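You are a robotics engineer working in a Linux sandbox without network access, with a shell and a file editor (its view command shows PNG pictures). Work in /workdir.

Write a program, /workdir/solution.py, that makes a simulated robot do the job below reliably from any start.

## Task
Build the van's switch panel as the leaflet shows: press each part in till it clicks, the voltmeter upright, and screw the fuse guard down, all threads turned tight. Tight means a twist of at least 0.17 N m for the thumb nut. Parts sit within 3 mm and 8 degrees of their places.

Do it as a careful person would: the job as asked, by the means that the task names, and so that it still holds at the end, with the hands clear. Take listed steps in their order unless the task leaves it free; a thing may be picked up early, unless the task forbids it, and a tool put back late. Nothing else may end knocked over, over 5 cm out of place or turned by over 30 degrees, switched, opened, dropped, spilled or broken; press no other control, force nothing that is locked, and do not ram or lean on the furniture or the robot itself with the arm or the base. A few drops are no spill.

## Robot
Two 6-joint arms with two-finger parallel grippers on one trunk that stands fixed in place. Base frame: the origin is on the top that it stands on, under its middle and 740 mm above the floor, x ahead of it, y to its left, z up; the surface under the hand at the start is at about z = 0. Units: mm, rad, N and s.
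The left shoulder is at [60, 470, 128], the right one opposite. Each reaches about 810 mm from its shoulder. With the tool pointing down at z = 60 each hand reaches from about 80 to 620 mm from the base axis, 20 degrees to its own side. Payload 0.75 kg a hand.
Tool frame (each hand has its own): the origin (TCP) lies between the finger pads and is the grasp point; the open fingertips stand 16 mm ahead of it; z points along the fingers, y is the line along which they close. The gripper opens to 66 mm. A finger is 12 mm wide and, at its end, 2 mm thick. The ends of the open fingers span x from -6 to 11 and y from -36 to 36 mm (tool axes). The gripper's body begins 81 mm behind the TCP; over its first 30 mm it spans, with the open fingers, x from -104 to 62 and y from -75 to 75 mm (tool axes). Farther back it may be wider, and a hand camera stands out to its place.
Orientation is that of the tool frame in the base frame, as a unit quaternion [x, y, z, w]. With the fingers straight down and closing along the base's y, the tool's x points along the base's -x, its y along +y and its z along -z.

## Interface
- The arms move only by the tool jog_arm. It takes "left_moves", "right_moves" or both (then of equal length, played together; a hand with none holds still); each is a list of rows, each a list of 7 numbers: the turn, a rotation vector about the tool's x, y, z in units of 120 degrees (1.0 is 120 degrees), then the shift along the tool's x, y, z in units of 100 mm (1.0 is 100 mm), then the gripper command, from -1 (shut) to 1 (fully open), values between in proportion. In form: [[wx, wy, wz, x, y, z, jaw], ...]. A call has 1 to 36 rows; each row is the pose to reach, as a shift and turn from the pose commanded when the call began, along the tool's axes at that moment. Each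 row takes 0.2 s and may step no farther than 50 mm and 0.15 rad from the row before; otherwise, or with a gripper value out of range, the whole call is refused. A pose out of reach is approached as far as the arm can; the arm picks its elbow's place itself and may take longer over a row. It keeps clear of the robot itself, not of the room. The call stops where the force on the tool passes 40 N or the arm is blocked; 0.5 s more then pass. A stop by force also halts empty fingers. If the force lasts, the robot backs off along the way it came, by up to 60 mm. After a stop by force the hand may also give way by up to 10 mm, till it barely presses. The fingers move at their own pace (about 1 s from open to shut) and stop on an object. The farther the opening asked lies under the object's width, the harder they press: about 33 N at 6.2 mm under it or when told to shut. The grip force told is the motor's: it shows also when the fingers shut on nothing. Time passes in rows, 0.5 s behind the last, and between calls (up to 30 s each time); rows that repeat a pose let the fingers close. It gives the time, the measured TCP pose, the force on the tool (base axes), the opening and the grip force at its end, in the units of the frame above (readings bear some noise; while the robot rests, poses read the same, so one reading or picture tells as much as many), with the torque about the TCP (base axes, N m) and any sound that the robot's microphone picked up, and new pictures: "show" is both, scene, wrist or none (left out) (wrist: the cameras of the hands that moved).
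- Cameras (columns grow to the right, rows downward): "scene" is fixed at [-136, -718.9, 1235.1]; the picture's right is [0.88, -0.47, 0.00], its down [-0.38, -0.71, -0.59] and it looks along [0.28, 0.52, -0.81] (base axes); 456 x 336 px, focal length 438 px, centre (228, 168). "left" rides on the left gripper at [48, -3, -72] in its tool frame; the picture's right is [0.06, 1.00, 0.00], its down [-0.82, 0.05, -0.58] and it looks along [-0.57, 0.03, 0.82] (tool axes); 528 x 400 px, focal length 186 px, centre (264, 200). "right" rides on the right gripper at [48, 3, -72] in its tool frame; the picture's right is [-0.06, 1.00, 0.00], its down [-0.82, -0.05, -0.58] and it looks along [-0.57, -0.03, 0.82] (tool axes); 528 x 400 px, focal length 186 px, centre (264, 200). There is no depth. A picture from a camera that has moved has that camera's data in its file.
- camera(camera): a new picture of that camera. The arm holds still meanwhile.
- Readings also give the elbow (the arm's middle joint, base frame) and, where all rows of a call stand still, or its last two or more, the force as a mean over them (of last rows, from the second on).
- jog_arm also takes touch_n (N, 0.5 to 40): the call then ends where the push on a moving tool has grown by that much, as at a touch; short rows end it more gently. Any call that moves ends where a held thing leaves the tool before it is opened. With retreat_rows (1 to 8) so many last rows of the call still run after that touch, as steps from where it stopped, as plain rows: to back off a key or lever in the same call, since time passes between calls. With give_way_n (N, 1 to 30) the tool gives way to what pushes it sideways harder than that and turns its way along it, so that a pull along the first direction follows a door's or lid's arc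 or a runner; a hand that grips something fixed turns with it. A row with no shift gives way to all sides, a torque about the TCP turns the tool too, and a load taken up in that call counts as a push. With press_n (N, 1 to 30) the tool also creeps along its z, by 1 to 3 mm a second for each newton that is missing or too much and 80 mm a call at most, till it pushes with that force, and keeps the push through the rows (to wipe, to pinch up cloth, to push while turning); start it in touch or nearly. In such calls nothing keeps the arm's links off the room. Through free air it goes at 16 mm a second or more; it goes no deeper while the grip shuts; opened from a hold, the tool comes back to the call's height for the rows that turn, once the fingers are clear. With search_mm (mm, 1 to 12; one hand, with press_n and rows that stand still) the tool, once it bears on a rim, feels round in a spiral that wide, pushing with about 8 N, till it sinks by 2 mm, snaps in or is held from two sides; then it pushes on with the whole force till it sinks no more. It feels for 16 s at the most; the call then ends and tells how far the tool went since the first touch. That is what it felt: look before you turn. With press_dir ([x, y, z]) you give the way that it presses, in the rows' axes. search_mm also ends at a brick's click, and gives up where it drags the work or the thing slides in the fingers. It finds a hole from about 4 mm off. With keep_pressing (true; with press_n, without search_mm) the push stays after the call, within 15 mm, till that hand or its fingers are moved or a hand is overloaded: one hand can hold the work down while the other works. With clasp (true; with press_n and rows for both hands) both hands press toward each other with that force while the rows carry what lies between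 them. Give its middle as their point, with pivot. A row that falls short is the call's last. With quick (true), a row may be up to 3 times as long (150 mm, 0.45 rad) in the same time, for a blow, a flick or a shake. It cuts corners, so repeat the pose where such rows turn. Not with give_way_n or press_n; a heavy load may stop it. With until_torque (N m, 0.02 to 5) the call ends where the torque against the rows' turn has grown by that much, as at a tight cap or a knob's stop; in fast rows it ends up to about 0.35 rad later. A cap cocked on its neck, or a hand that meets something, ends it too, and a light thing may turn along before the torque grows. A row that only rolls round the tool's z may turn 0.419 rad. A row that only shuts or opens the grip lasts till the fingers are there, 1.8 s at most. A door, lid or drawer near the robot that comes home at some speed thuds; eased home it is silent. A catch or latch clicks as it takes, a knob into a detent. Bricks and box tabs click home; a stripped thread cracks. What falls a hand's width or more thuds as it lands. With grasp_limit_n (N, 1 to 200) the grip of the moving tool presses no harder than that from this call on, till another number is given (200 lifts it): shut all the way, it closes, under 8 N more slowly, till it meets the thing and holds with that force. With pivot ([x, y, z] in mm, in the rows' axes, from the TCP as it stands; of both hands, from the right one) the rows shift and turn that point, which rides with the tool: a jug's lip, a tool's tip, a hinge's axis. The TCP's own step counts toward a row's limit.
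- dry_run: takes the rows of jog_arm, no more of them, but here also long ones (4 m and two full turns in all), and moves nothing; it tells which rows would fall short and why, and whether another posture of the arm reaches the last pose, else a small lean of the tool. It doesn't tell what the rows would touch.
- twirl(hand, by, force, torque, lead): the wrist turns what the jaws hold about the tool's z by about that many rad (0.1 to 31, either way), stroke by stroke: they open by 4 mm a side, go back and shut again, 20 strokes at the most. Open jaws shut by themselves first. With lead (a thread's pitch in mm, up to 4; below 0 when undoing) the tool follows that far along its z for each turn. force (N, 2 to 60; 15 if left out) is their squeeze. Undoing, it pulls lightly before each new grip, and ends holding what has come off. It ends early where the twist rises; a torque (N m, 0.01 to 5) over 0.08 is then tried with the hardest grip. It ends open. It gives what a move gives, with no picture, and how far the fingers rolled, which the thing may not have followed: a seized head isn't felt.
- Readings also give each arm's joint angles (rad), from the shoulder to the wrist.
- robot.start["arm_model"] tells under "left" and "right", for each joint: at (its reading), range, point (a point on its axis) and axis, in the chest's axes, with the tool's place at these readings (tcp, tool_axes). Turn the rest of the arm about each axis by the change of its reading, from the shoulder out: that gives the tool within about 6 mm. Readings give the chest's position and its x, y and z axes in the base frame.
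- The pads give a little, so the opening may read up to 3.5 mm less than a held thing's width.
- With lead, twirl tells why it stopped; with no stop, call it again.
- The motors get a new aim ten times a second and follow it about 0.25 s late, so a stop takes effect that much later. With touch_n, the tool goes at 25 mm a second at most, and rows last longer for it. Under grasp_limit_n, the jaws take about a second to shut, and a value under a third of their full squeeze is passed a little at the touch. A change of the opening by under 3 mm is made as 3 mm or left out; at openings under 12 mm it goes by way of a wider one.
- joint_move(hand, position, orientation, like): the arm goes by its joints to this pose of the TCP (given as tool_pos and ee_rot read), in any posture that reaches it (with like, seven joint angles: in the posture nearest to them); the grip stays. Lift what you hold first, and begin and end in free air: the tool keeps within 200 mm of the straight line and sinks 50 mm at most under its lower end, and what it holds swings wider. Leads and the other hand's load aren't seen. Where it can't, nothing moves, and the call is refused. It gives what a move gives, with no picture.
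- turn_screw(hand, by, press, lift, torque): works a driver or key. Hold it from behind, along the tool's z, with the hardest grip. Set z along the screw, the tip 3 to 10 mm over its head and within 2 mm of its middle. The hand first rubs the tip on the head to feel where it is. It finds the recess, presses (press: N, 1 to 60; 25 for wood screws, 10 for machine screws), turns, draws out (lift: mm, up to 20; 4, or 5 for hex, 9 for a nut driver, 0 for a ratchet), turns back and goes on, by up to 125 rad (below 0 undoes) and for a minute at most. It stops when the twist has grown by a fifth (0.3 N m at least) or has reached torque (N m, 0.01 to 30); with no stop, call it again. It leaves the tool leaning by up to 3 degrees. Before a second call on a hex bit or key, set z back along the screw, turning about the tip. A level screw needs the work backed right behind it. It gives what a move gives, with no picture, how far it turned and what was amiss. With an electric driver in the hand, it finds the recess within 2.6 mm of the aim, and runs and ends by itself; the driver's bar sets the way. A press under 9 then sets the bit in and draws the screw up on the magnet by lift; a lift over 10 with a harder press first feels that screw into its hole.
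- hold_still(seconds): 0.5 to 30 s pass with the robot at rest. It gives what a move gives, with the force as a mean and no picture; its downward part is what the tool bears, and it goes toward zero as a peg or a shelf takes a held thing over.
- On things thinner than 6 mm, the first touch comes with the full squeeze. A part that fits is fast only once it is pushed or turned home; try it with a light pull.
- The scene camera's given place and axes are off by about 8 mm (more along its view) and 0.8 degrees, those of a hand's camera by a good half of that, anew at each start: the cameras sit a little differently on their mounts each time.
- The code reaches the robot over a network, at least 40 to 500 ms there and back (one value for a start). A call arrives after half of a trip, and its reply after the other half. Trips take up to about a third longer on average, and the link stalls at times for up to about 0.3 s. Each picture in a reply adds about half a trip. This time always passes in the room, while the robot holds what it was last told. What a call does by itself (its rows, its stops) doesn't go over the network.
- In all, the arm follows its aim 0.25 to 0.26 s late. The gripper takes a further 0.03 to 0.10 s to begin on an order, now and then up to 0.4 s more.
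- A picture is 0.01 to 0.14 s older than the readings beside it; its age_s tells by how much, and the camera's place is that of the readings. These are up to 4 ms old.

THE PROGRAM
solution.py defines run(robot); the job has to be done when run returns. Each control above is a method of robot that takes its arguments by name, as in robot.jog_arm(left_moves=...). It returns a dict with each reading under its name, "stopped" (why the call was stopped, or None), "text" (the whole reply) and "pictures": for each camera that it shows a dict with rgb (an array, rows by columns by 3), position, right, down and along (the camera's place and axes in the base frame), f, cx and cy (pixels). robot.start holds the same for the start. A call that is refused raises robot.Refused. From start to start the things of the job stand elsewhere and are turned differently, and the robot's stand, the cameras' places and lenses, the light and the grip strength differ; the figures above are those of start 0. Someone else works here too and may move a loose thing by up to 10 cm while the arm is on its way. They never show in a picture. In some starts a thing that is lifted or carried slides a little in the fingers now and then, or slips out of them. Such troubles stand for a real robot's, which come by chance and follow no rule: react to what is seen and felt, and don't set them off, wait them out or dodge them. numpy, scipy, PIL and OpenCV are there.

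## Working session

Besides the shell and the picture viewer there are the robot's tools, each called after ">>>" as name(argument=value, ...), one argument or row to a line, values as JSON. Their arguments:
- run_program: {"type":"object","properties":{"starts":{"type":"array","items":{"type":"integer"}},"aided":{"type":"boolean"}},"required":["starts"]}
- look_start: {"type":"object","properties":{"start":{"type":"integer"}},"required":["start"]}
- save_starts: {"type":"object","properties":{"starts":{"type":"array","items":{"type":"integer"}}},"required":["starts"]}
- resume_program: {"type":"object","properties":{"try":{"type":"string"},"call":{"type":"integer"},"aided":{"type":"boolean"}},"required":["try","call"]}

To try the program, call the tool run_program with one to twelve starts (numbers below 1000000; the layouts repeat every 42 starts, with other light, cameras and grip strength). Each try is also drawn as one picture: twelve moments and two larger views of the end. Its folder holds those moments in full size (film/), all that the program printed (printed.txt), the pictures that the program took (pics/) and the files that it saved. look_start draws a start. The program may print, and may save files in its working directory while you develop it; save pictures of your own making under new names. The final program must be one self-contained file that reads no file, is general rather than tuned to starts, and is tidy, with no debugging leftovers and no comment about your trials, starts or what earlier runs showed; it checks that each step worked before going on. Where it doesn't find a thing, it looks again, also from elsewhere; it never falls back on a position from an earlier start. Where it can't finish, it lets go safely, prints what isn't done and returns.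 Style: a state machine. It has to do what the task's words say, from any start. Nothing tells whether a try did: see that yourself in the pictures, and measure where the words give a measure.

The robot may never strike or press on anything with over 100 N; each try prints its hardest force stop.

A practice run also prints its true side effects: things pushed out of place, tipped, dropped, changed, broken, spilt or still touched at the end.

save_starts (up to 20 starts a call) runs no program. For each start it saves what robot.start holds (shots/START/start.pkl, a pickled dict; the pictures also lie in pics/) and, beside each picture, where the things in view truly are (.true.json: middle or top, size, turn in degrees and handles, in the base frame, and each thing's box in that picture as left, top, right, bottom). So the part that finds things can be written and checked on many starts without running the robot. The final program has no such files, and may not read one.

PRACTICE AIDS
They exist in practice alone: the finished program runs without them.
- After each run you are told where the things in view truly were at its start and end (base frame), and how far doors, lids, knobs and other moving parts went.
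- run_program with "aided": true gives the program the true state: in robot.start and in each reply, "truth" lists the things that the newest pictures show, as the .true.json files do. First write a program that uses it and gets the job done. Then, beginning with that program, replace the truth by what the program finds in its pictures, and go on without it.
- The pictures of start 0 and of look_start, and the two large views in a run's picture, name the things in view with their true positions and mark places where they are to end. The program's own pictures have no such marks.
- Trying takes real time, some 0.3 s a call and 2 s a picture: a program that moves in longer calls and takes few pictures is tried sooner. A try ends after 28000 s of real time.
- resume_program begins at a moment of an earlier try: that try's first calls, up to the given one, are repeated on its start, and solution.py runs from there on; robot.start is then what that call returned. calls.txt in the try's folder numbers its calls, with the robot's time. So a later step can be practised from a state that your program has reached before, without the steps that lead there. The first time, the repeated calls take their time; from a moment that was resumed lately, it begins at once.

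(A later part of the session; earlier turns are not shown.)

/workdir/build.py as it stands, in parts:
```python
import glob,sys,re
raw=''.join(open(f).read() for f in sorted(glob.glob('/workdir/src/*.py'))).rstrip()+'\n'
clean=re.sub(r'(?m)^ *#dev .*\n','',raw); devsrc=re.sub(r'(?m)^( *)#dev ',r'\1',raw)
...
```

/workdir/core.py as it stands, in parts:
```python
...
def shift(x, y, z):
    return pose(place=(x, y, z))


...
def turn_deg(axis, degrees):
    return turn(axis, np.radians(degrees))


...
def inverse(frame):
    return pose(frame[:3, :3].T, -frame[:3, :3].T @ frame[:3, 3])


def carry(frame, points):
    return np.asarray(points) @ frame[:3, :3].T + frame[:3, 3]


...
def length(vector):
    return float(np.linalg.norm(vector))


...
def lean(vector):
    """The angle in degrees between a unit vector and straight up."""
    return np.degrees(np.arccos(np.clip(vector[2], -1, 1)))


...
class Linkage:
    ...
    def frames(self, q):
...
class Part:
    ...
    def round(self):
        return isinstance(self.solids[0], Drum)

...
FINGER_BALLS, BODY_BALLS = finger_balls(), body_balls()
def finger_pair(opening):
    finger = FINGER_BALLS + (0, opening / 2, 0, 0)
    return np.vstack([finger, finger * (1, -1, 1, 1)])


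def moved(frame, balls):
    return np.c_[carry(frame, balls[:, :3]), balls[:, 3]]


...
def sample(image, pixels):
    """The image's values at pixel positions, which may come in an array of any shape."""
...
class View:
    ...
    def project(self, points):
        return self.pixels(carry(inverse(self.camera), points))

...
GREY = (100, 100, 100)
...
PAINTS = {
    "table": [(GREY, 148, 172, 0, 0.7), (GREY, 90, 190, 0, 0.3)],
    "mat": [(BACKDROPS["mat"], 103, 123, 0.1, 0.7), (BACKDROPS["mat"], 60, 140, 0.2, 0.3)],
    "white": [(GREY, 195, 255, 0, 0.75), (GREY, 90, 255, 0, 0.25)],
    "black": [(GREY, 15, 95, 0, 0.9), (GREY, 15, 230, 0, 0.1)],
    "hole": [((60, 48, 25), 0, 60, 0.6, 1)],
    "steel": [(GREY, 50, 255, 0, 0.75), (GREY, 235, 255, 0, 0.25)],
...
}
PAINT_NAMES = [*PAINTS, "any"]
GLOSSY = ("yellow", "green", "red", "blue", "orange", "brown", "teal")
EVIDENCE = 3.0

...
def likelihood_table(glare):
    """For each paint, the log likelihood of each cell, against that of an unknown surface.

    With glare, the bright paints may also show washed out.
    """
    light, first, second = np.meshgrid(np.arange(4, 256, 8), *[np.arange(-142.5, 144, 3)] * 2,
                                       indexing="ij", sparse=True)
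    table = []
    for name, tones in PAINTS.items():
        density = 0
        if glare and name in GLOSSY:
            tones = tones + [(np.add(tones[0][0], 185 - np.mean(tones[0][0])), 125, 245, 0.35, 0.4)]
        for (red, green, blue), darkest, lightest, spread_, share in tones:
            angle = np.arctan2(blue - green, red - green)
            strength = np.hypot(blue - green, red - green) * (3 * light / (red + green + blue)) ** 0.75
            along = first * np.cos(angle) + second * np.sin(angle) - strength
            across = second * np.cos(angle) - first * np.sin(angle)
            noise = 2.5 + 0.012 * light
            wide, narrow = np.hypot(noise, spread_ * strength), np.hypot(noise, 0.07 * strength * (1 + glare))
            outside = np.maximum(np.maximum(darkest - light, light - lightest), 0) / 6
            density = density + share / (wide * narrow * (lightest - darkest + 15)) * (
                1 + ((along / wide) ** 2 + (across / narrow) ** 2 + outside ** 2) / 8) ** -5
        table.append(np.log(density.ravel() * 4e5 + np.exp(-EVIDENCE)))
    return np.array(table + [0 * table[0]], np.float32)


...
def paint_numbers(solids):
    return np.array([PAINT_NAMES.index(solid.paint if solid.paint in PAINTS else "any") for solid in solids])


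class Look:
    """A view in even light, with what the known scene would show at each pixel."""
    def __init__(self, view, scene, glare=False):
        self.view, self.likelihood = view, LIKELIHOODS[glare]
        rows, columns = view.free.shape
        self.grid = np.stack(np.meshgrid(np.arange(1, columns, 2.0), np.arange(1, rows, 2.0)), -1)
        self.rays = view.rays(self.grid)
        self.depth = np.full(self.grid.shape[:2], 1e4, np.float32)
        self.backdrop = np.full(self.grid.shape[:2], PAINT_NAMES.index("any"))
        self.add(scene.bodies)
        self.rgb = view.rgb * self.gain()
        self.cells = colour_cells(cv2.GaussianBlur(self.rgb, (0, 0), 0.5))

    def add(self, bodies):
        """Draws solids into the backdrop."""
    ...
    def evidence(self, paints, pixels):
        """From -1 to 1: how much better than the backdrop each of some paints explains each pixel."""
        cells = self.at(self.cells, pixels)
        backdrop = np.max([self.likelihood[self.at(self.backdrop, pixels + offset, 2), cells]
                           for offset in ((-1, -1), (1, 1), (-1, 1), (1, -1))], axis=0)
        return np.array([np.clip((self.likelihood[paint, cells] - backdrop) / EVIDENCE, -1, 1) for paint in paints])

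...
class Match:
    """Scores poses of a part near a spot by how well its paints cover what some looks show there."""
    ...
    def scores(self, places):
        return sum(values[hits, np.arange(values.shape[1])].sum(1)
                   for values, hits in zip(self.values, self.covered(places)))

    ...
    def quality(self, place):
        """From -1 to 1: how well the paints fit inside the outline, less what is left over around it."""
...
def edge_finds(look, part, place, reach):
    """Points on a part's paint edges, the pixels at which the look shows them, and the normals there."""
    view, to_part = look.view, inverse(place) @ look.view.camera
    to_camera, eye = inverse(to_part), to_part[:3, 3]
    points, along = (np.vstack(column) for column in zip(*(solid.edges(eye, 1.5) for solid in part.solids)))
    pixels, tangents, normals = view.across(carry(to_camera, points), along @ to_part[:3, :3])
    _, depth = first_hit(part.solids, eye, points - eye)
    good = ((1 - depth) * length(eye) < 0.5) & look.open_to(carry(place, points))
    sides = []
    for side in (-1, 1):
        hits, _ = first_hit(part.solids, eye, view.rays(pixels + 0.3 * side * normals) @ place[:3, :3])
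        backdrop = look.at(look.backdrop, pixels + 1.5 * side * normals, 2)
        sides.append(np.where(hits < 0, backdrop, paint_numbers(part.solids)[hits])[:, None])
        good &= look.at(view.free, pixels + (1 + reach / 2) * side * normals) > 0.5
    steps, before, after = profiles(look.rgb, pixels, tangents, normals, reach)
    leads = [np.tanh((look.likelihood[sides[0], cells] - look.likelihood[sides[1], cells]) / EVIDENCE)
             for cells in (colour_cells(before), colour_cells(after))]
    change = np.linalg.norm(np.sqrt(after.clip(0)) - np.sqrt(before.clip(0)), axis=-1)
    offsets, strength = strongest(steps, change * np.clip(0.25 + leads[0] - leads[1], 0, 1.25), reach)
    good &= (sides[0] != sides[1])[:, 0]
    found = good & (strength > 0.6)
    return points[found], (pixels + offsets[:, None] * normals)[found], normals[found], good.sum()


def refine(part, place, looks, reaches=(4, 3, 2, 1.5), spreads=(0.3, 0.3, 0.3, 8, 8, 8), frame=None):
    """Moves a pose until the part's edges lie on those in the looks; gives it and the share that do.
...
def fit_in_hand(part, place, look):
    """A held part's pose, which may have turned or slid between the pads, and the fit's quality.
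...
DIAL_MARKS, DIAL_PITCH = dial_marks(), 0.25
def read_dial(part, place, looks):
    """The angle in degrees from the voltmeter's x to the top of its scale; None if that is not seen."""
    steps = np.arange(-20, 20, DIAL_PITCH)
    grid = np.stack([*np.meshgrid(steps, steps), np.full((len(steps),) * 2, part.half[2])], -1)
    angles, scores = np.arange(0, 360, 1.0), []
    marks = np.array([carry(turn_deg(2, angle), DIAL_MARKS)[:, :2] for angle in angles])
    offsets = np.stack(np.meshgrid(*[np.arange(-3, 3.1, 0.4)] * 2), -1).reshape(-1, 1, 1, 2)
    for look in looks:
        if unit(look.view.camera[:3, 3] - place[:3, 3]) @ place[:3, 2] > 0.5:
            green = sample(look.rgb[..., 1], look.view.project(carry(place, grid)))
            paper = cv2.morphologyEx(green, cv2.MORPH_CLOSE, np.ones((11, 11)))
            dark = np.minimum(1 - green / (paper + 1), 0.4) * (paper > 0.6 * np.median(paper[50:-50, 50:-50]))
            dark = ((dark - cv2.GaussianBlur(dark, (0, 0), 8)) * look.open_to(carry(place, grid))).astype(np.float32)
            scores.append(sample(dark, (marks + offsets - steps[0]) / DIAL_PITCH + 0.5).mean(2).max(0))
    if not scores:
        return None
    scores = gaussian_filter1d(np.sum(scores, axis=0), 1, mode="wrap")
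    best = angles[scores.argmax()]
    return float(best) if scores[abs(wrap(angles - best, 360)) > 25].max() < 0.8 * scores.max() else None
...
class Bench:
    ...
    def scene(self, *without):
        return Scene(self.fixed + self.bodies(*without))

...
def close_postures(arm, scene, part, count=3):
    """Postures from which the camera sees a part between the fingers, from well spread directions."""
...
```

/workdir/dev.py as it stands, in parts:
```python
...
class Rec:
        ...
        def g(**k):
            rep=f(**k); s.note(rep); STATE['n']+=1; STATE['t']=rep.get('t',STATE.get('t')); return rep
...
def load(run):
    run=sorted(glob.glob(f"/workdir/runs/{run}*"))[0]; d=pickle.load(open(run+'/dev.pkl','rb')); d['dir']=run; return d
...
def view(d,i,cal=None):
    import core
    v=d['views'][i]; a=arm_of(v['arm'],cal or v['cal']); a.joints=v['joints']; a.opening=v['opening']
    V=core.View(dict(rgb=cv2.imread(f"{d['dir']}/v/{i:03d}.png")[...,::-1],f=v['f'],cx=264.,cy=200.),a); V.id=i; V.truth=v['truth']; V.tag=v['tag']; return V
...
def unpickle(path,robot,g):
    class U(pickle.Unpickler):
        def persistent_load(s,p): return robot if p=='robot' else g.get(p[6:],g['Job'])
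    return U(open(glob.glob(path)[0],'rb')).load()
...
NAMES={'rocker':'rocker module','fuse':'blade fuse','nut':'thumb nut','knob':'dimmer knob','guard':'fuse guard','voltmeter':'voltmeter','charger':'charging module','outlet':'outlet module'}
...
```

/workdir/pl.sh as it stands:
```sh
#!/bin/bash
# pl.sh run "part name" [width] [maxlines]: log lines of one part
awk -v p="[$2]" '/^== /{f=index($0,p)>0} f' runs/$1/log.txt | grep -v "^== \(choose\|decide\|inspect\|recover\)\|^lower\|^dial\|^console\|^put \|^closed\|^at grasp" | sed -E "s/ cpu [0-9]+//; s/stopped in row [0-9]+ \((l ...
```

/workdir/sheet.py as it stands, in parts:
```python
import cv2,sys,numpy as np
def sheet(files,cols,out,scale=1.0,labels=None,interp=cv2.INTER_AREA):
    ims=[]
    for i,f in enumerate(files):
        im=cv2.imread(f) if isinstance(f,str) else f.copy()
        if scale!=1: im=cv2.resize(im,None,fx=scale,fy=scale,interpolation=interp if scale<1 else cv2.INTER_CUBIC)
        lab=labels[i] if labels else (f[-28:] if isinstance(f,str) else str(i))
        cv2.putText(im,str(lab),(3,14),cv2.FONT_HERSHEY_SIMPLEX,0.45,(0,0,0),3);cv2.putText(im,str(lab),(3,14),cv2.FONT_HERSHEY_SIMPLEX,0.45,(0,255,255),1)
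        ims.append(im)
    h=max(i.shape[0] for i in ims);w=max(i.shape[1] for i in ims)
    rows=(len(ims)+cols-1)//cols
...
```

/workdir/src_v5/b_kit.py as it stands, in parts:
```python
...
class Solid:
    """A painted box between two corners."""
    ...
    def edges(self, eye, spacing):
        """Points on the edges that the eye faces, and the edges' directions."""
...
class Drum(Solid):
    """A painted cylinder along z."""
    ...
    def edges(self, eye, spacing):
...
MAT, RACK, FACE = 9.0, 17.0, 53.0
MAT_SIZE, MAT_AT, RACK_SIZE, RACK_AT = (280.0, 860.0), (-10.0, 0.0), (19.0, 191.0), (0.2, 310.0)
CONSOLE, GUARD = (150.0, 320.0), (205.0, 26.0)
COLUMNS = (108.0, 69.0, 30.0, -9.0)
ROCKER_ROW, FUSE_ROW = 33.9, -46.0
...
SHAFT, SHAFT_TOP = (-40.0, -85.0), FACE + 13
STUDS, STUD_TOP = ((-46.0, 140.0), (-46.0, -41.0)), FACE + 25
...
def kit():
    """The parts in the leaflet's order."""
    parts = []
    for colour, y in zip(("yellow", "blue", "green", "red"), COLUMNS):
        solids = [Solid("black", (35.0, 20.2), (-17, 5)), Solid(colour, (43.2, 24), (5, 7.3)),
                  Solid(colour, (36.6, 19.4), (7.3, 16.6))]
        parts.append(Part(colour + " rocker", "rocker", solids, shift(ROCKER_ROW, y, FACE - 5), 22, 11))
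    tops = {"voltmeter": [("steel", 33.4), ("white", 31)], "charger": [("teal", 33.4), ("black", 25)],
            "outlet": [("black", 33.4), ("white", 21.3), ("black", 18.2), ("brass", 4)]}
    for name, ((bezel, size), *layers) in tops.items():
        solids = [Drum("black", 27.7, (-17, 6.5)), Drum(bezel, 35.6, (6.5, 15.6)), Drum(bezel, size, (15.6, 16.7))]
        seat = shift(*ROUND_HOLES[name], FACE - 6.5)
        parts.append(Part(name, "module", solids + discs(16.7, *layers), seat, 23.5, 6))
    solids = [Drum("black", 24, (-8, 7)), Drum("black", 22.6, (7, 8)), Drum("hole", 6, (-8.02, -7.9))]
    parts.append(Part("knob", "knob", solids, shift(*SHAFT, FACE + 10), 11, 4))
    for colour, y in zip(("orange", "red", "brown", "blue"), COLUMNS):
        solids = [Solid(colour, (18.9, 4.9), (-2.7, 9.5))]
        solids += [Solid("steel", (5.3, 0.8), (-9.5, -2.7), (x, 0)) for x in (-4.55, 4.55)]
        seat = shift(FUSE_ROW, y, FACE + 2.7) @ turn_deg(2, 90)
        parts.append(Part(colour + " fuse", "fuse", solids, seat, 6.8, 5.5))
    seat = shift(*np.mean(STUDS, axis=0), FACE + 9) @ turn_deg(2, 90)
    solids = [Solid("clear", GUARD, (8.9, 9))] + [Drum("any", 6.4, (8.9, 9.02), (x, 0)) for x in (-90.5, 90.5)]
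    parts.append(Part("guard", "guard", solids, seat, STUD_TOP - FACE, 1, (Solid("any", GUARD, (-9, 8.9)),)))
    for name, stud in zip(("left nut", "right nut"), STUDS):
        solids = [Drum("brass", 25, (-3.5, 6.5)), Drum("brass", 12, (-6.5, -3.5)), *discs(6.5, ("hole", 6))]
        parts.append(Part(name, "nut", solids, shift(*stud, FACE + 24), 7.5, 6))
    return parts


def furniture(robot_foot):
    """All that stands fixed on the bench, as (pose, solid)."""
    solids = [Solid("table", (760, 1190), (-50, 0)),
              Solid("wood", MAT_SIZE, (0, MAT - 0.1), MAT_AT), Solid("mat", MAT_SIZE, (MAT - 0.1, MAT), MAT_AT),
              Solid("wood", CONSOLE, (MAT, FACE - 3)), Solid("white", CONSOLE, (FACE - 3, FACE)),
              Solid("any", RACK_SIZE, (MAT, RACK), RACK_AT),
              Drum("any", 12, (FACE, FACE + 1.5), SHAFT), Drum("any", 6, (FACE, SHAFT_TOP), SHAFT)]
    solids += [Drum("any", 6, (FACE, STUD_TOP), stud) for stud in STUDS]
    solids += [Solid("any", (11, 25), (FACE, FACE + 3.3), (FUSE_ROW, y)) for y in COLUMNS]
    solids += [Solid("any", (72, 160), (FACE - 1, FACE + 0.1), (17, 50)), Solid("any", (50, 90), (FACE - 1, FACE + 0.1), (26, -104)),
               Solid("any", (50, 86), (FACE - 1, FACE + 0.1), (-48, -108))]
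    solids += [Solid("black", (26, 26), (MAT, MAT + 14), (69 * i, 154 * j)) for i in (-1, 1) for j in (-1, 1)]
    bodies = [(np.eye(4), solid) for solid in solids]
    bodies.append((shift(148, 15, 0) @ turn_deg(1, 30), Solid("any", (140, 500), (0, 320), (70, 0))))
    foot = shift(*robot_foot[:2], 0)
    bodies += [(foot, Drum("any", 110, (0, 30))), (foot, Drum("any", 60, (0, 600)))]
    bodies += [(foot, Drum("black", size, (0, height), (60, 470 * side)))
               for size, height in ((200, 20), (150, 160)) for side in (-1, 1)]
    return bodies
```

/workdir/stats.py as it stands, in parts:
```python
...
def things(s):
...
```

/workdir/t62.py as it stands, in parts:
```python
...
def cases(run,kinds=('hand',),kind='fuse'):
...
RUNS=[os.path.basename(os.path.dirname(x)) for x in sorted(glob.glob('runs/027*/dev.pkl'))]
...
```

View /workdir/view/a.png

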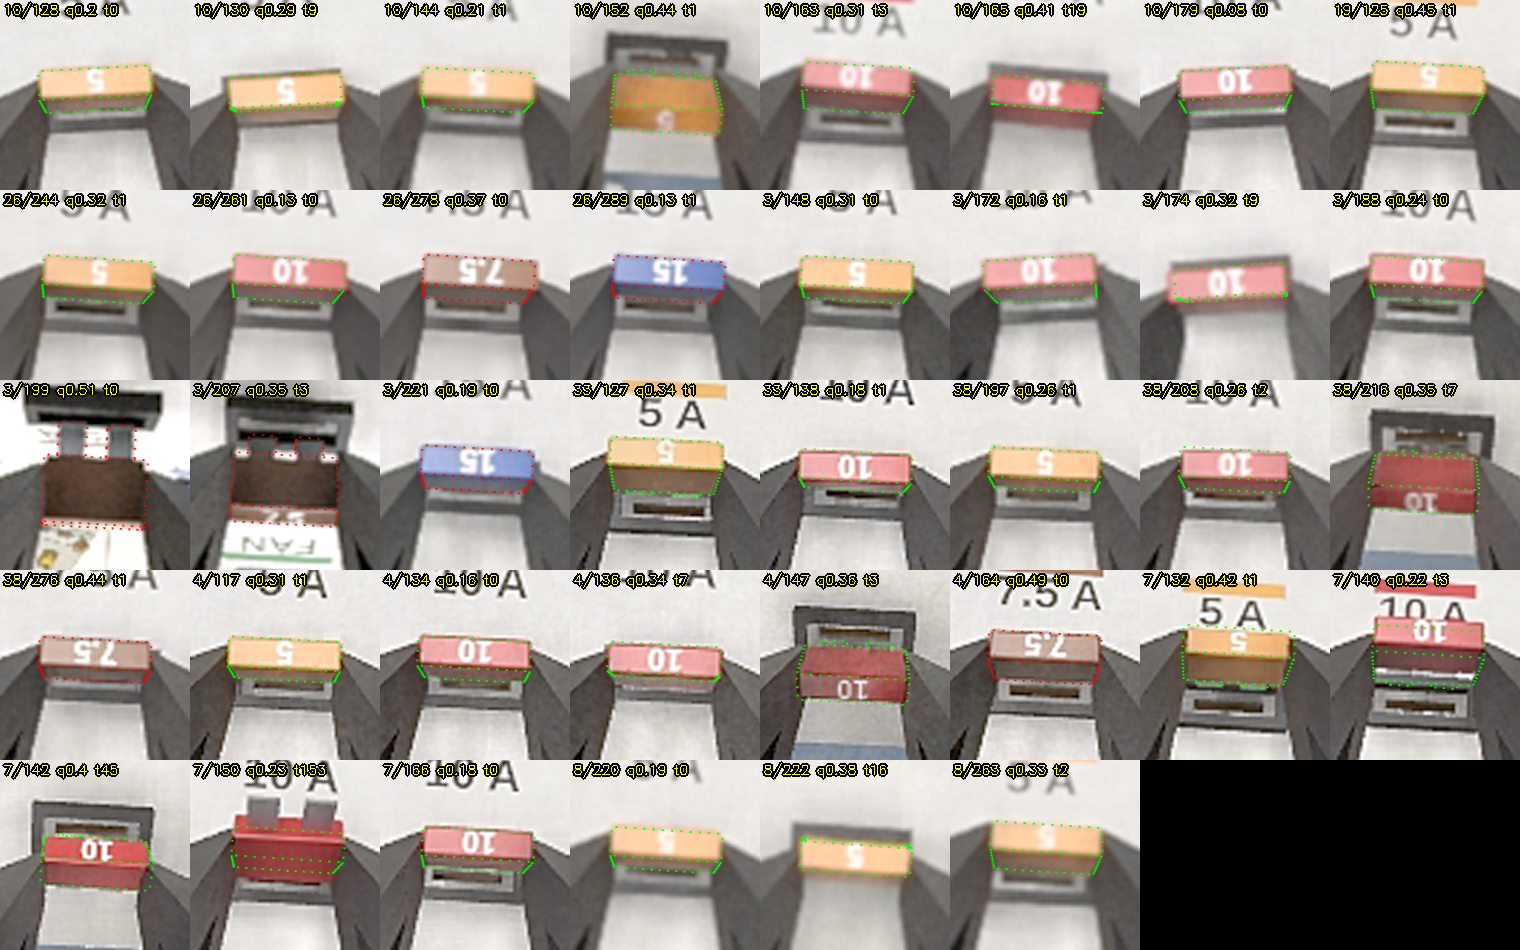

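```bash
cd /workdir
cat > t63.py <<'EOF'
from t62 import *
import collections
np.set_printoptions(precision=2,suppress=True,linewidth=200)
D=collections.defaultdict(list)
for r in RUNS:
    for c in cases(r):
        if c['state']=='insert' and length(c['prior'][:3,3]-c['c'])<2.2 and c['tilt']<4:
            L=Look(c['V'],c['scene'],True); p=c['part']; P,e=refine(p,c['prior'],[L],spreads=(0.003,0.003,0.003,.3,.3,.3))
            top=carry(P,[(x,y,9.5) for x in(-7.5,-6.5,-5.5,5.5,6.5,7.5) for y in(-1,0,1)]); px=L.view.project(top); rgb=np.median(sample(L.rgb,px),axis=0); ev=L.evidence([PAINT_NAMES.index(p.colour)],px).mean()
            sd=np.sign(carry(inverse(P),L.view.camera[:3,3])[1]); side=carry(P,[(x,sd*2.45,z) for x in(-6,-3,0,3,6) for z in(2,4)]); px=L.view.project(side); rgb2=np.median(sample(L.rgb,px),axis=0); ev2=L.evidence([PAINT_NAMES.index(p.colour)],px).mean()
            D[p.colour].append(f"{r[9:]}/{c['i']} top {rgb.round().astype(int)} {ev:.1f} side {rgb2.round().astype(int)} {ev2:.1f} paint {Match(p,P[:3,3],[L],36).quality(P):.2f} edges {e:.2f}")
for k,v in D.items(): print(k,*v[:8],sep='\n  ')
EOF
python3 t63.py
```

```text
orange
  10/128 top [257 197 143] 0.5 side [113  85  67] -0.3 paint 0.11 edges 0.44
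  10/144 top [256 194 140] 0.4 side [108  77  56] -0.1 paint 0.05 edges 0.40
  10/152 top [159  94  37] 1.0 side [189 118  59] 0.8 paint 0.49 edges 0.39
  19/125 top [255 189 131] 1.0 side [106  76  56] -0.0 paint 0.33 edges 0.58
  26/244 top [247 176 118] 0.7 side [84 64 47] 0.0 paint 0.22 edges 0.48
  38/197 top [265 192 137] 0.5 side [98 69 49] 0.0 paint 0.22 edges 0.29
  4/117 top [260 196 144] 0.6 side [102  73  52] 0.0 paint 0.18 edges 0.39
  8/220 top [264 193 138] 0.5 side [105  81  65] -0.4 paint 0.06 edges 0.22
red
  10/163 top [231 136 137] 1.0 side [89 56 53] -0.3 paint 0.17 edges 0.34
  10/179 top [239 146 144] 0.4 side [107  77  74] -0.7 paint -0.14 edges 0.33
  3/172 top [242 146 145] 0.6 side [102  77  75] -0.7 paint -0.05 edges 0.31
  33/138 top [240 144 144] 0.5 side [121  82  79] -0.5 paint -0.06 edges 0.39
  38/208 top [228 138 136] 0.6 side [95 50 46] 0.1 paint 0.06 edges 0.43
  4/134 top [232 143 141] 0.6 side [86 58 53] -0.4 paint 0.01 edges 0.37
  4/147 top [115  58  55] 0.8 side [151  66  59] 0.4 paint 0.38 edges 0.36
  7/166 top [221 127 126] 0.8 side [98 67 62] -0.5 paint 0.06 edges 0.37
blue
  26/289 top [112 131 195] 0.9 side [61 60 65] -0.6 paint 0.06 edges 0.28
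  3/221 top [130 148 210] 0.8 side [75 76 83] -0.6 paint -0.04 edges 0.44
brown
  3/199 top [201 179 162] 0.3 side [56 38 26] 1.0 paint 0.61 edges 0.37
  3/207 top [114  81  64] 1.0 side [52 38 30] 1.0 paint 0.37 edges 0.40
  38/276 top [187 151 135] 0.9 side [76 65 59] 0.4 paint 0.41 edges 0.39
  4/164 top [184 152 135] 1.0 side [71 60 53] 0.5 paint 0.34 edges 0.56
```

```bash
cd /workdir && cat > t64.py <<'EOF'
import dev,core,numpy as np
from core import *
G=dict(vars(core)); G['Exp']=core.Job
def job_at(run,call): return dev.unpickle(f'runs/{run}/m/{call}.pkl',None,G)['job']
def selfgap(arm,q):
    fr=arm.linkage.frames(q); H=moved(fr[-1],np.vstack([BODY_BALLS,finger_pair(66)]))
    up=carry(fr[1],[(0,0,z) for z in range(0,301,20)]); g=np.linalg.norm(H[:,None,:3]-up,axis=2)-H[:,3:]
    i,j=np.unravel_index(g.argmin(),g.shape); loc=carry(inverse(fr[0]),H[:,:3]); 
    col=np.hypot(np.hypot(loc[:,0],loc[:,1]),np.maximum(loc[:,2],0))-H[:,3]; k=col.argmin()
    return f"upper {g.min():.0f} at z{j*20} ball {np.vstack([BODY_BALLS,finger_pair(66)])[i].round()} | column {col.min():.0f} {loc[k].round()} ball {np.vstack([BODY_BALLS,finger_pair(66)])[k].round()}"
if __name__=='__main__':
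  for run,call in (('027_start7',906),('027_start7',912),('027_start38',1139),('027_start38',1147)):
    j=job_at(run,call); a=j.arms[0]; print(run,call,'now',a.joints,selfgap(a,a.joints))
    qs=close_postures(a,j.bench.scene(j.part),j.part)
    for q in qs[:1]:
        print('  goal',q,selfgap(a,q))
        for t in (.2,.4,.6,.8): print('     ',t,selfgap(a,a.joints+(q-a.joints)*t))
  from stats import things
  L=[]
  for s in range(42):
    for t in things(s):
        if t['name'] in dev.NAMES.values(): L.append((round(np.hypot(t['centre'][0]-60,abs(t['centre'][1])-470)),s,t['name'][:6],t['centre'],t['tilt']))
  print(*sorted(L)[:10],sep='\n'); C=np.array([l[3] for l in L]); print(C.min(0),C.max(0))
EOF
python3 t64.py; sed -n '900,903p' runs/027_start7/calls.txt | cut -c1-100; cat t21.py
```

```text
027_start7 906 now [ 2.04 -0.08  2.23 -0.11  1.59  0.95] upper 145 at z0 ball [10. 37. 10.  0.] | column 144 [139.  37. -17.] ball [ 8. 35. 16.  0.]
  goal [ 2.03 -0.05  2.39 -0.12  1.37  0.96] upper 127 at z0 ball [ 20.  53. -30.   3.] | column 124 [117.  39. -68.] ball [ 8. 35. 16.  0.]
      0.2 upper 142 at z0 ball [12. 41.  1.  1.] | column 141 [136.  38. -28.] ball [ 8. 35. 16.  0.]
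      0.4 upper 139 at z0 ball [ 15.  46. -12.   2.] | column 137 [132.  38. -38.] ball [ 8. 35. 16.  0.]
      0.6 upper 135 at z0 ball [ 18.  49. -20.   3.] | column 133 [127.  38. -48.] ball [ 8. 35. 16.  0.]
      0.8 upper 131 at z0 ball [ 20.  53. -30.   3.] | column 128 [122.  39. -58.] ball [ 8. 35. 16.  0.]
027_start7 912 now [ 2.03 -0.08  2.23 -0.11  1.59  0.96] upper 144 at z0 ball [10. 37. 10.  0.] | column 143 [138.  37. -17.] ball [ 8. 35. 16.  0.]
  goal [ 2.03 -0.05  2.39 -0.12  1.37  0.96] upper 127 at z0 ball [ 20.  53. -30.   3.] | column 124 [117.  39. -68.] ball [ 8. 35. 16.  0.]
      0.2 upper 142 at z0 ball [12. 41.  1.  1.] | column 140 [135.  38. -28.] ball [ 8. 35. 16.  0.]
      0.4 upper 138 at z0 ball [ 15.  46. -12.   2.] | column 136 [131.  38. -38.] ball [ 8. 35. 16.  0.]
      0.6 upper 135 at z0 ball [ 18.  49. -20.   3.] | column 132 [127.  39. -48.] ball [ 8. 35. 16.  0.]
      0.8 upper 131 at z0 ball [ 20.  53. -30.   3.] | column 128 [122.  39. -58.] ball [ 8. 35. 16.  0.]
027_start38 1139 now [ 2.   -0.1   2.32 -0.06  1.55 -0.04] upper 143 at z0 ball [  9. -33.  13.   0.] | column 135 [133. -19. -47.] ball [  8. -33.  16.   0.]
  goal [ 1.97 -0.08  2.31 -0.08  1.53 -1.19] upper 123 at z0 ball [ 12. -41.   1.   1.] | column 119 [118.  12. -34.] ball [  8. -35.  16.   0.]
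      0.2 upper 136 at z0 ball [ 10. -37.  10.   0.] | column 129 [128. -17. -44.] ball [  8. -35.  16.   0.]
      0.4 upper 130 at z0 ball [ 12. -41.   1.   1.] | column 124 [124. -12. -40.] ball [  8. -35.  16.   0.]
      0.6 upper 125 at z0 ball [ 12. -41.   1.   1.] | column 121 [121.  -5. -37.] ball [  8. -35.  16.   0.]
      0.8 upper 122 at z0 ball [ 14. -43.  -5.   1.] | column 119 [119.   3. -35.] ball [  8. -35.  16.   0.]
027_start38 1147 now [ 1.98 -0.08  2.22 -0.07  1.63 -1.  ] upper 134 at z0 ball [  8. -35.  16.   0.] | column 133 [133.   3. -13.] ball [  8. -35.  16.   0.]
  goal [ 1.97 -0.08  2.31 -0.08  1.53 -1.19] upper 123 at z0 ball [ 12. -41.   1.   1.] | column 119 [118.  12. -34.] ball [  8. -35.  16.   0.]
      0.2 upper 132 at z0 ball [  8. -35.  16.   0.] | column 130 [130.   5. -17.] ball [  8. -35.  16.   0.]
      0.4 upper 129 at z0 ball [  9. -36.  13.   0.] | column 128 [127.   7. -22.] ball [  8. -35.  16.   0.]
      0.6 upper 127 at z0 ball [ 11. -39.   6.   1.] | column 125 [124.   8. -26.] ball [  8. -35.  16.   0.]
      0.8 upper 125 at z0 ball [ 11. -39.   6.   1.] | column 122 [121.  10. -30.] ball [  8. -35.  16.   0.]
(125, 8, 'thumb ', [181.0, -437.0, 10.0], 40)
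(130, 4, 'blade ', [190.0, 466.0, 7.0], 117)
(135, 7, 'blade ', [177.0, 403.0, 3.0], 90)
(139, 26, 'voltme', [154.0, -367.0, 16.0], 81)
(139, 40, 'voltme', [158.0, -372.0, 16.0], 81)
(140, 5, 'thumb ', [195.0, -432.0, 16.0], 0)
(141, 8, 'rocker', [176.0, 389.0, 17.0], 80)
(143, 0, 'rocker', [180.0, 392.0, 17.0], 59)
(144, 23, 'thumb ', [195.0, -419.0, 16.0], 0)
(146, 10, 'chargi', [206.0, -472.0, 26.0], 0)
[ 151. -534.    3.] [506. 478.  26.]
900 2433.4 s jog_arm
901 2436.6 s jog_arm
902 2445.4 s jog_arm
903 2446.4 s jog_arm
import dev,pickle,numpy as np,time,sys,collections
from core import *
from stats import things
d=dev.load('020'); rng=np.random.default_rng(1)
def arms_for(cy):
    out=[]
    for n in('left','right'):
        a=dev.arm_of(n,(np.zeros(6),np.zeros(6),np.array([-340.,-cy,0]),d['views'][0]['cal'][3])); a.offsets=np.radians(rng.normal(size=6)*[1,.5,.5,2,2,2]); out.append(a)
    return out
NM={'rocker module':'rocker','blade fuse':'fuse','voltmeter':'voltmeter','charging module':'charger','outlet module':'outlet','dimmer knob':'knob','thumb nut':'nut','fuse guard':'guard'}
def bench_of(s):
    T=things(s); cy=[t for t in T if t['name'] in('switch console','switch kit board')][0]['centre'][1]; b=Bench(np.array([-340,-cy,0.])); used=[]
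    for t in T:
        k=NM.get(t['name'])
        if not k: continue
        ps=[p for p in b.parts if p.place is None and k in(p.kind,p.name)]
        if not ps: continue
        p=ps[0]; c=np.array(t['centre'])-(340,cy,0)
        P=shift(*c)@turn_deg(2,t['yaw']+90*(k=='rocker'))@turn_deg(0,t['tilt']*(rng.choice([-1,1]) if k!='guard' else 0)); p.place=settled(p,P)
    return b,arms_for(cy),cy
if __name__=='__main__':
  for s in eval(sys.argv[1]):
    b,arms,cy=bench_of(s); out=[]
    for p in b.parts:
        if p.place is None: continue
        t=time.time(); txt=f'{p.name[:5]}{p.kind[0]}({lean(p.place[:3,2]):.0f})'
        if p.name=='voltmeter' and lean(p.place[:3,2])<20: p.dial=rng.uniform(0,360)
        for step in range(4):
            pl=Planner(arms,b,p); r=pl.pick(0)
            if r is None: txt+=f' NOPICK{p.place[:3,3].round()}'; break
            c,arm,g,al,dial=r; w=pl.seat_way(arm,g,dial); w2=pl.rest_way(arm,g) if not w or w[0]>4.5 else None
            txt+=f' {arm.name[0]}{g.tilt:.0f}/{lean(-(al@g.tool)[:3,2]):.0f}'
            if w and (not w2 or w[0]<w2[0]): txt+=f'>{c:.1f}'; break
            p.place=settled(p,p.toppled(w2[1])); txt+=f'@{p.place[0,3]:.0f},{p.place[1,3]:.0f}'
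        p.place=p.seat; p.done=True
        if step or 'NOPICK' in txt or c>4: out.append(txt+f' {time.time()-t:.0f}s')
    print(s,cy,' | '.join(out),flush=True)
```

```bash
cd /workdir && python3 - <<'EOF'
import cv2,glob,dev,pickle,numpy as np
from core import *
d=pickle.load(open('runs/027_start38/dev.pkl','rb')); d['dir']='runs/027_start38'
ims=[]
for i in (391,392):
    V=dev.view(d,i); im=cv2.imread(f"{d['dir']}/v/{i:03d}.png"); foot=V.arm.base
    for size,h in ((200,20),(150,160)):
        for z in (0,h):
            for a in np.linspace(0,6.28,60):
                P=foot*(1,1,0)+(60+size/2*np.cos(a),470+size/2*np.sin(a),z)
                if carry(inverse(V.camera),P)[2]>5: cv2.circle(im,tuple(V.project(P).astype(int).tolist()),1,(0,0,255),-1)
    ims.append(im)
sc=cv2.resize(cv2.imread('shots/38/pics/000_scene.png'),(543,400))
cv2.imwrite('view/a.png',np.hstack(ims+[sc]))
EOF
```

```text
(no output)
```

View /workdir/view/a.png

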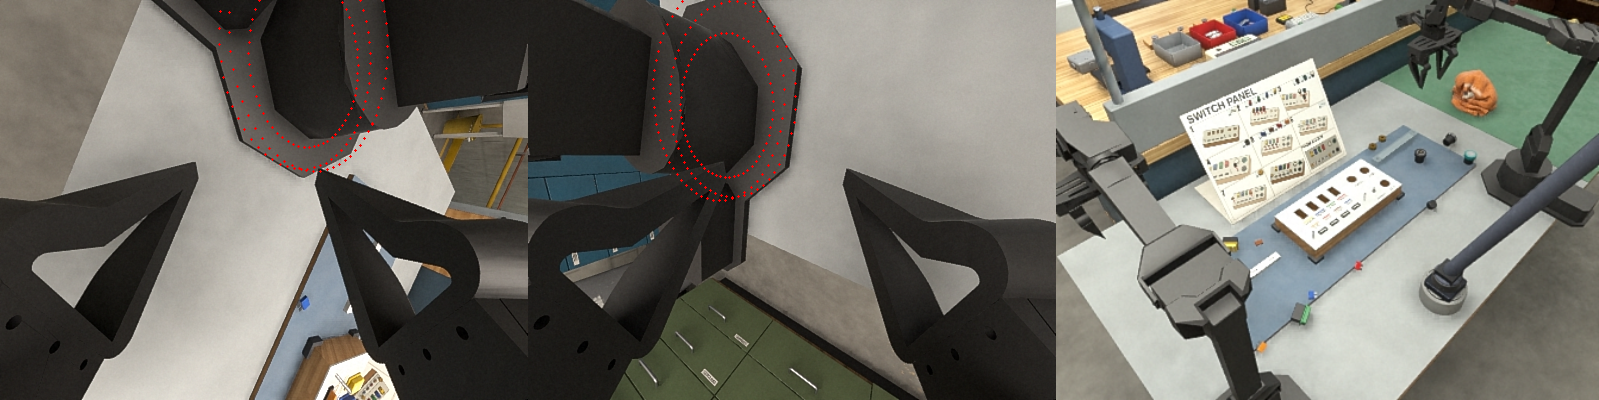

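```bash
cd /workdir && cat > ed.py <<'EOF'
def sub(path,old,new,count=1):
    p='/workdir/src/'+path+'.py'; s=open(p).read()
    assert s.count(old)>=1,('missing',path,old[:70])
    assert count==0 or s.count(old)==count,('many',path,old[:70],s.count(old))
    open(p,'w').write(s.replace(old,new))
def cut(path,start,end,new):
    """replace from start up to (not including) end"""
    p='/workdir/src/'+path+'.py'; s=open(p).read(); assert s.count(start)==1,('start',path,start,s.count(start))
    i=s.index(start); j=s.index(end,i+1) if end else len(s); open(p,'w').write(s[:i]+new+s[j:])
EOF
python3 - <<'EOF'
from ed import *
# memory
sub('e_find',"""    offsets = np.stack(np.meshgrid(*[np.arange(-3, 3.1, 0.4)] * 2), -1).reshape(-1, 1, 1, 2)
""","""    offsets = np.stack(np.meshgrid(*[np.arange(-3, 3.1, 0.4)] * 2), -1).reshape(-1, 1, 2) - steps[0]
""")
sub('e_find',"""            scores.append(sample(dark, (marks + offsets - steps[0]) / DIAL_PITCH + 0.5).mean(2).max(0))
""","""            scores.append([sample(dark, (turned + offsets) / DIAL_PITCH + 0.5).mean(1).max() for turned in marks])
""")
# paints
sub('e_find',"""    "hole": [""","""    "grey": [(GREY, 15, 255, 0, 1)],
    "hole": [""")
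sub('e_find',"""PAINT_NAMES = [*PAINTS, "any"]
""","""PAINT_NAMES = [*PAINTS, "any"]
ANY = PAINT_NAMES.index("any")
""")
sub('e_find',"""            tones = tones + [(np.add(tones[0][0], 185 - np.mean(tones[0][0])), 125, 245, 0.35, 0.4)]
""","""            tint = np.subtract(tones[0][0], np.mean(tones[0][0]))
            tones = tones + [(185 + tint, 125, 245, 0.35, 0.4), (80 + 0.35 * tint, 50, 110, 0.35, 0.15)]
""")
sub('e_find',"""    With glare, the bright paints may also show washed out.""","""    With glare, the glossy paints may also show washed out, light or dark.""")
sub('e_find',"""np.full(self.grid.shape[:2], PAINT_NAMES.index("any"))""","np.full(self.grid.shape[:2], ANY)")
sub('e_find',"""    return np.array([PAINT_NAMES.index(solid.paint if solid.paint in PAINTS else "any") for solid in solids])""",
"""    return np.array([PAINT_NAMES.index(solid.paint) if solid.paint in PAINTS else ANY for solid in solids])""")
sub('e_find',"""        return np.array([np.clip((self.likelihood[paint, cells] - backdrop) / EVIDENCE, -1, 1) for paint in paints])""",
"""        return np.array([np.clip((self.likelihood[paint, cells] - backdrop) / EVIDENCE, -1, 1) * (paint != ANY)
                         for paint in paints])""")
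sub('e_find',"""    points, along = (np.vstack(column) for column in zip(*(solid.edges(eye, 1.5) for solid in part.solids)))
""","""    edges = [solid.edges(eye, 1.5) for solid in part.solids if solid.paint != "print"]
    points, along = (np.vstack(column) for column in zip(*edges))
""")
sub('b_kit',"""        solids = [Solid(colour, (18.9, 4.9), (-2.7, 9.5))]
""","""        solids = [Solid(colour, (18.9, 4.9), (-2.7, 9.5)), Solid("print", (7.6, 4.4), (9.4, 9.52))]
""")
cut('b_kit','def furniture','\n\n\nNOTHING' if False else None,'''def furniture(robot_foot):
    """All that stands fixed on the bench, as (pose, solid)."""
    solids = [Solid("table", (740, 1170), (-50, 0), (0, robot_foot[1])),
              Solid("wood", MAT_SIZE, (0, MAT - 0.1), MAT_AT), Solid("mat", MAT_SIZE, (MAT - 0.1, MAT), MAT_AT),
              Solid("wood", CONSOLE, (MAT, FACE - 3)), Solid("white", CONSOLE, (FACE - 3, FACE)),
              Solid("grey", RACK_SIZE, (MAT, RACK), RACK_AT),
              Drum("any", 12, (FACE, FACE + 1.5), SHAFT), Drum("any", 6, (FACE, SHAFT_TOP), SHAFT)]
    solids += [Drum("any", 6, (FACE, STUD_TOP), stud) for stud in STUDS]
    solids += [Solid("grey", (11, 25), (FACE, FACE + 3.3), (FUSE_ROW, y)) for y in COLUMNS]
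    solids += [Solid("any", size, (FACE - 1, FACE + 0.1), at)
               for size, at in (((72, 160), (17, 50)), ((50, 90), (26, -104)), ((50, 86), (-48, -108)))]
    solids += [Solid("black", (26, 26), (MAT, MAT + 14), (69 * i, 154 * j)) for i in (-1, 1) for j in (-1, 1)]
    bodies = [(np.eye(4), solid) for solid in solids]
    bodies.append((shift(148, 15, 0) @ turn_deg(1, 30), Solid("any", (140, 500), (0, 320), (70, 0))))
    robot = [Drum("any", 110, (0, 30)), Drum("any", 60, (0, 600))]
    for y in (-470, 470):
        robot += [Drum("any", 200, (0, 20), (60, y)), Drum("any", 150, (0, 160), (60, y)),
                  Solid("any", (260, 280), (0, 130), (-50, y))]
    return bodies + [(shift(*robot_foot[:2], 0), solid) for solid in robot]


''')
EOF
tail -c 300 src/b_kit.py; head -c 200 src/c_scene.py; python3 build.py; cat > t65.py <<'EOF'
from t62 import *
np.set_printoptions(precision=1,suppress=True,linewidth=200)
bf=core.best_fit; ALL=[]
def spy(part,looks,guesses):
    ALL[:]=[bf(part,looks,[g]) for g in guesses]; return max(ALL,key=lambda f:f[1])
core.best_fit=spy
def one(r):
    out=[]
    for c in cases(r,kind=sys.argv[1]):
        L=Look(c['V'],c['scene'],True); p=c['part']; P,q=fit_in_hand(p,c['prior'],L); k=int(np.argmax([a[1] for a in ALL]))
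        out.append((f"{r[9:]}/{c['i']}",c['state'],k,ALL[0][1],max(a[1] for a in ALL[1:]),c['prior'][:3,3]-c['c'],P[:3,3]-c['c'],lean(c['prior'][:3,2])-c['tilt'],lean(P[:3,2])-c['tilt']))
    return out
from multiprocessing import Pool
with Pool(2) as P: O=sum(P.map(one,RUNS),[])
good=[o for o in O if length(o[5])<3 and abs(o[7])<7]
print(len(O),len(good),'tight q pct',np.percentile([o[3] for o in good],[0,5,25,50,75])*100,'margin pct',np.percentile([o[3]-o[4] for o in good],[0,5,25,50,75])*100)
for o in O:
    if not any(o is g for g in good) or o[2] or o[3]<0.25: print(o[0],o[1][:6],'k',o[2],f'{o[3]:.2f} {o[4]:.2f}',o[5],o[6],round(o[7]),round(o[8]))
EOF
python3 t65.py fuse
```

```text
10, (0, 30)), Drum("any", 60, (0, 600))]
    for y in (-470, 470):
        robot += [Drum("any", 200, (0, 20), (60, y)), Drum("any", 150, (0, 160), (60, y)),
                  Solid("any", (260, 280), (0, 130), (-50, y))]
    return bodies + [(shift(*robot_foot[:2], 0), solid) for solid in robot]


# ----------------------------------------------------------------------------------------------
# What is in the way
# --------------------------------------------------------------------------------110 81 tight q pct [ 8.1 21.3 45.6 53.4 59.8] margin pct [-14.   -1.5  12.9  18.2  21.4]
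10/127 decide k 0 0.19 -0.09 [ 0.6  0.4 -0.5] [ 0.6  0.4 -0.5] 0 0
10/129 decide k 4 0.13 0.20 [ 2.3  0.4 -2.3] [-0.4  0.4 -3.2] 8 8
10/130 insert k 0 0.47 0.36 [ 2.4  0.5 -2.8] [ 2.7  0.5 -2.8] -9 -9
10/143 decide k 0 0.08 -0.12 [-0.7 -2.5  0.3] [-0.7 -2.5  0.2] 0 0
10/151 decide k 1 0.21 0.35 [ 1.  -0.7 -2.1] [-0.1 -0.5 -1. ] 1 1
10/164 decide k 4 -0.48 -0.14 [ 2.2 -0.4  3.3] [ 0.1 -0.5  1.5] 15 -2
10/165 insert k 0 0.36 0.30 [ 2.4 -0.4  2.3] [ 2.5 -0.4  2.3] -19 -19
19/124 decide k 0 0.49 0.31 [ 3.1 -0.3 -0.1] [ 3.2 -0.3  0.1] 0 0
26/261 insert k 0 0.52 0.36 [-0.3  0.1 -3.3] [-0.2  0.1 -3.2] 0 0
26/277 decide k 0 0.23 0.03 [ 3.2 -3.3 -0.1] [ 3.2 -3.4  0.1] 0 0
26/278 insert k 0 0.48 0.26 [ 0.9  0.1 -4.2] [ 1.   0.1 -4.2] 0 0
26/288 decide k 0 0.24 0.08 [-0.5 -0.7 -0.3] [-0.5 -0.6 -0.3] 0 0
3/147 decide k 0 0.14 -0.02 [ 1.7 -1.6 -0.3] [ 1.7 -1.7 -0.1] 0 0
3/165 decide k 1 0.40 0.41 [0.7 2.2 1.2] [1.6 2.3 2.1] 2 2
3/173 decide k 4 0.05 0.19 [ 5.   0.8 -6.1] [ 3.3  0.7 -7.9] 9 3
3/174 insert k 0 0.36 0.29 [ 3.5  1.4 -6.5] [ 3.6  1.4 -6.4] -9 -9
3/187 decide k 0 0.48 0.31 [ 2.7 -1.4 -0. ] [ 2.7 -1.4 -0. ] 0 0
3/188 insert k 0 0.55 0.41 [ 0.4 -1.1 -3.4] [ 0.6 -1.1 -3.4] 0 0
3/214 decide k 0 0.39 0.20 [-2.3  1.4 -1.8] [-2.4  1.5 -1.8] 0 0
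3/220 decide k 0 0.51 0.31 [ 0.6 -3.1  0.3] [ 0.6 -3.1  0.3] 0 0
3/221 insert k 2 0.33 0.35 [ 0.1 -0.9 -1.2] [ 2.  -0.9 -2.9] 0 6
33/120 decide k 0 0.13 0.05 [-4.6  5.3 -0.9] [-4.5  5.3 -0.9] 0 0
33/121 put_do k 0 0.13 0.03 [-3.8 -1.7  3.1] [-3.8 -1.7  3.1] 0 0
33/126 decide k 0 0.28 0.11 [ 2.9 -1.9 -0.1] [ 2.9 -2.  -0. ] 0 0
33/127 insert k 0 0.56 0.31 [ 0.7 -2.  -2.8] [ 0.8 -2.1 -2.7] -1 -1
38/275 decide k 0 0.12 -0.10 [-1.2 -0.6 -0.4] [-1.2 -0.6 -0.5] 0 0
4/135 decide k 0 0.25 0.15 [ 0.8  0.1 -2.3] [ 0.7  0.1 -2.4] 7 7
7/122 put_do k 0 0.63 0.54 [0.7 0.5 3.5] [0.4 0.4 3.4] 1 1
7/132 insert k 0 0.51 0.27 [-1.8  0.6  2.8] [-1.8  0.6  2.8] -1 -1
7/140 insert k 2 0.23 0.30 [-2.1  0.8 -2. ] [ 0.5  0.8 -2.1] -3 1
7/141 decide k 0 -0.04 -0.17 [-0.6  1.2  4.6] [-0.6  1.2  4.6] 44 44
7/142 insert k 0 0.56 0.36 [5.1 1.2 3.8] [5.  1.4 3.8] -45 -45
7/149 decide k 1 -0.07 -0.07 [ 6.1  0.7 -0.6] [5.7 0.7 1.1] 13 22
7/150 insert k 7 0.19 0.26 [-2.6  0.2 -6.8] [-1.1  0.1 -0.1] -153 -107
7/157 decide k 0 0.24 0.24 [ 0.1  0.9 -3.6] [ 0.3  0.8 -3.7] -28 -28
7/158 put_do k 7 0.24 0.33 [ 0.9  0.9 -3.8] [1.8 0.7 0.7] -27 1
7/165 decide k 0 0.62 0.39 [ 3.   1.1 -0.3] [ 3.   1.1 -0.4] 0 0
8/220 insert k 2 0.37 0.38 [-1.1 -0.1  0.1] [-1.2 -0.1 -2. ] 0 9
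8/221 decide k 4 0.15 0.15 [ 1.8 -0.6  0.6] [-0.2 -0.6 -0.8] 17 2
8/222 insert k 0 0.54 0.39 [ 2.4 -0.4  0.4] [ 2.6 -0.3  0.4] -16 -16
```

```bash
cd /workdir && ./pl.sh 027_start26 "brown fuse" 130 | grep -v "^push" | head -12; ./pl.sh 027_start33 "orange fuse" 130 | grep -v "^push" | head -18; cat > t66.py <<'EOF'
from t62 import *
from sheet import sheet
want=eval(sys.argv[1]); kinds=eval(sys.argv[2]) if len(sys.argv)>2 else ('hand','pre'); ims=[];names=[]
for s,ids in want.items():
    d=pickle.load(open(f'runs/027_start{s}/dev.pkl','rb'))
    for i in ids:
        for f in glob.glob(f'runs/027_start{s}/f/{i:03d}_*'): ims.append(cv2.resize(cv2.imread(f),(190,190),interpolation=cv2.INTER_CUBIC)); names.append(f'{s}/'+os.path.basename(f)[:-4])
sheet(ims,8,'view/a.png',1,names)
EOF
python3 t66.py "{26:range(273,279),33:range(116,128),10:[126,127,142,143],3:[146,147,186,187],38:[274,275]}"
```

```text
== locate 825 t 2248.9 view 267
close v267 q 0.77 [103.5 356.9 9.9] [-0.3 -0.2 1.0] 92 truth [106. 356. 12.] yaw -117.0 tilt 90
== pick 829 t 2267.7 view 270
plan 6.7 left tilt 90 lean 0 True 10.0
pre v270 q 0.75 [103.2 357. 11.4] [-0.2 0.2 0.0] truth [106. 357. 12.] yaw -117.0 tilt 90
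hand v271 q 0.51 [103.3 357. 42.5] [-0. -0. -0. -0.0 -0.0 0.1] 17.8 truth [106. 356. 43.] yaw -117.0 tilt 90
decide 5.9 [-112. 0. 11.45] 0.1
== put_down 839 t 2289.7 view 272
hand v272 q 0.63 [-114.1 -0.5 30.] [-0. 0. 0. 0.0 -0.0 0.1] 17.8 truth [-114. 0. 28.] yaw -120.0 tilt 90
== locate 846 t 2311.2 view 273
close v273 q 0.77 [-112.3 0.4 12.2] [0.2 -0.1 0.7] 90 truth [-113. 2. 12.] yaw -120.0 tilt 90
== pick 851 t 2329.1 view 276
== locate 508 t 1106.1 view 116
close v116 q 0.85 [14. 426.3 10.4] [-0.2 -1.0 0.0] 89 truth [17. 425. 12.] yaw 161.0 tilt 90
== pick 513 t 1132.2 view 119
plan 7.9 left tilt 70 lean 20 False 6
pre v119 q 0.83 [13.8 426.3 10.5] [-0.2 -0.0 0.0] truth [17. 425. 12.] yaw 161.0 tilt 90
hand v120 q 0.13 [14.6 426.2 40.] [-0. 0. -0. -0.0 -0. 0.0] 17.7 truth [19. 421. 41.] yaw -179.0 tilt 89
decide 6.5 [-112. 0. 11.45] 21.6
== put_down 523 t 1159.4 view 121
hand v121 q 0.12 [-112.7 -0.8 32.] [0. -0. 0. -0.0 0. 0.0] 17.7 truth [-109. 1. 29.] yaw -100.0 tilt 90
== locate 531 t 1187.5 view 122
close v122 q 0.81 [-106.7 -0.1 13.2] [4.8 0.8 1.7] 89 truth [-107. 1. 12.] yaw -100.0 tilt 90
== pick 536 t 1210.1 view 125
plan 3.2 left tilt 52 lean 38 True 10.0
pre v125 q 0.50 [-104.5 -1.2 11.5] [1.9 -1.2 -0.0] truth [-107. 1. 12.] yaw -100.0 tilt 90
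hand v126 q 0.19 [-105. 1. 33.9] [-0. -0. -0. -0.0 0.1 -0.0] 17.7 truth [-108. 3. 34.] yaw -100.0 tilt 89
decide 2.0 [-46. 108. 55.7] 52.34386040972598
== insert 549 t 1227.4 view 127
hand v127 q 0.34 [-45.1 107.8 68.2] [0. -0. -0. -0.0 -0.0 0.0] 17.7 truth [-46. 110. 71.] yaw 90.0 tilt 1
```

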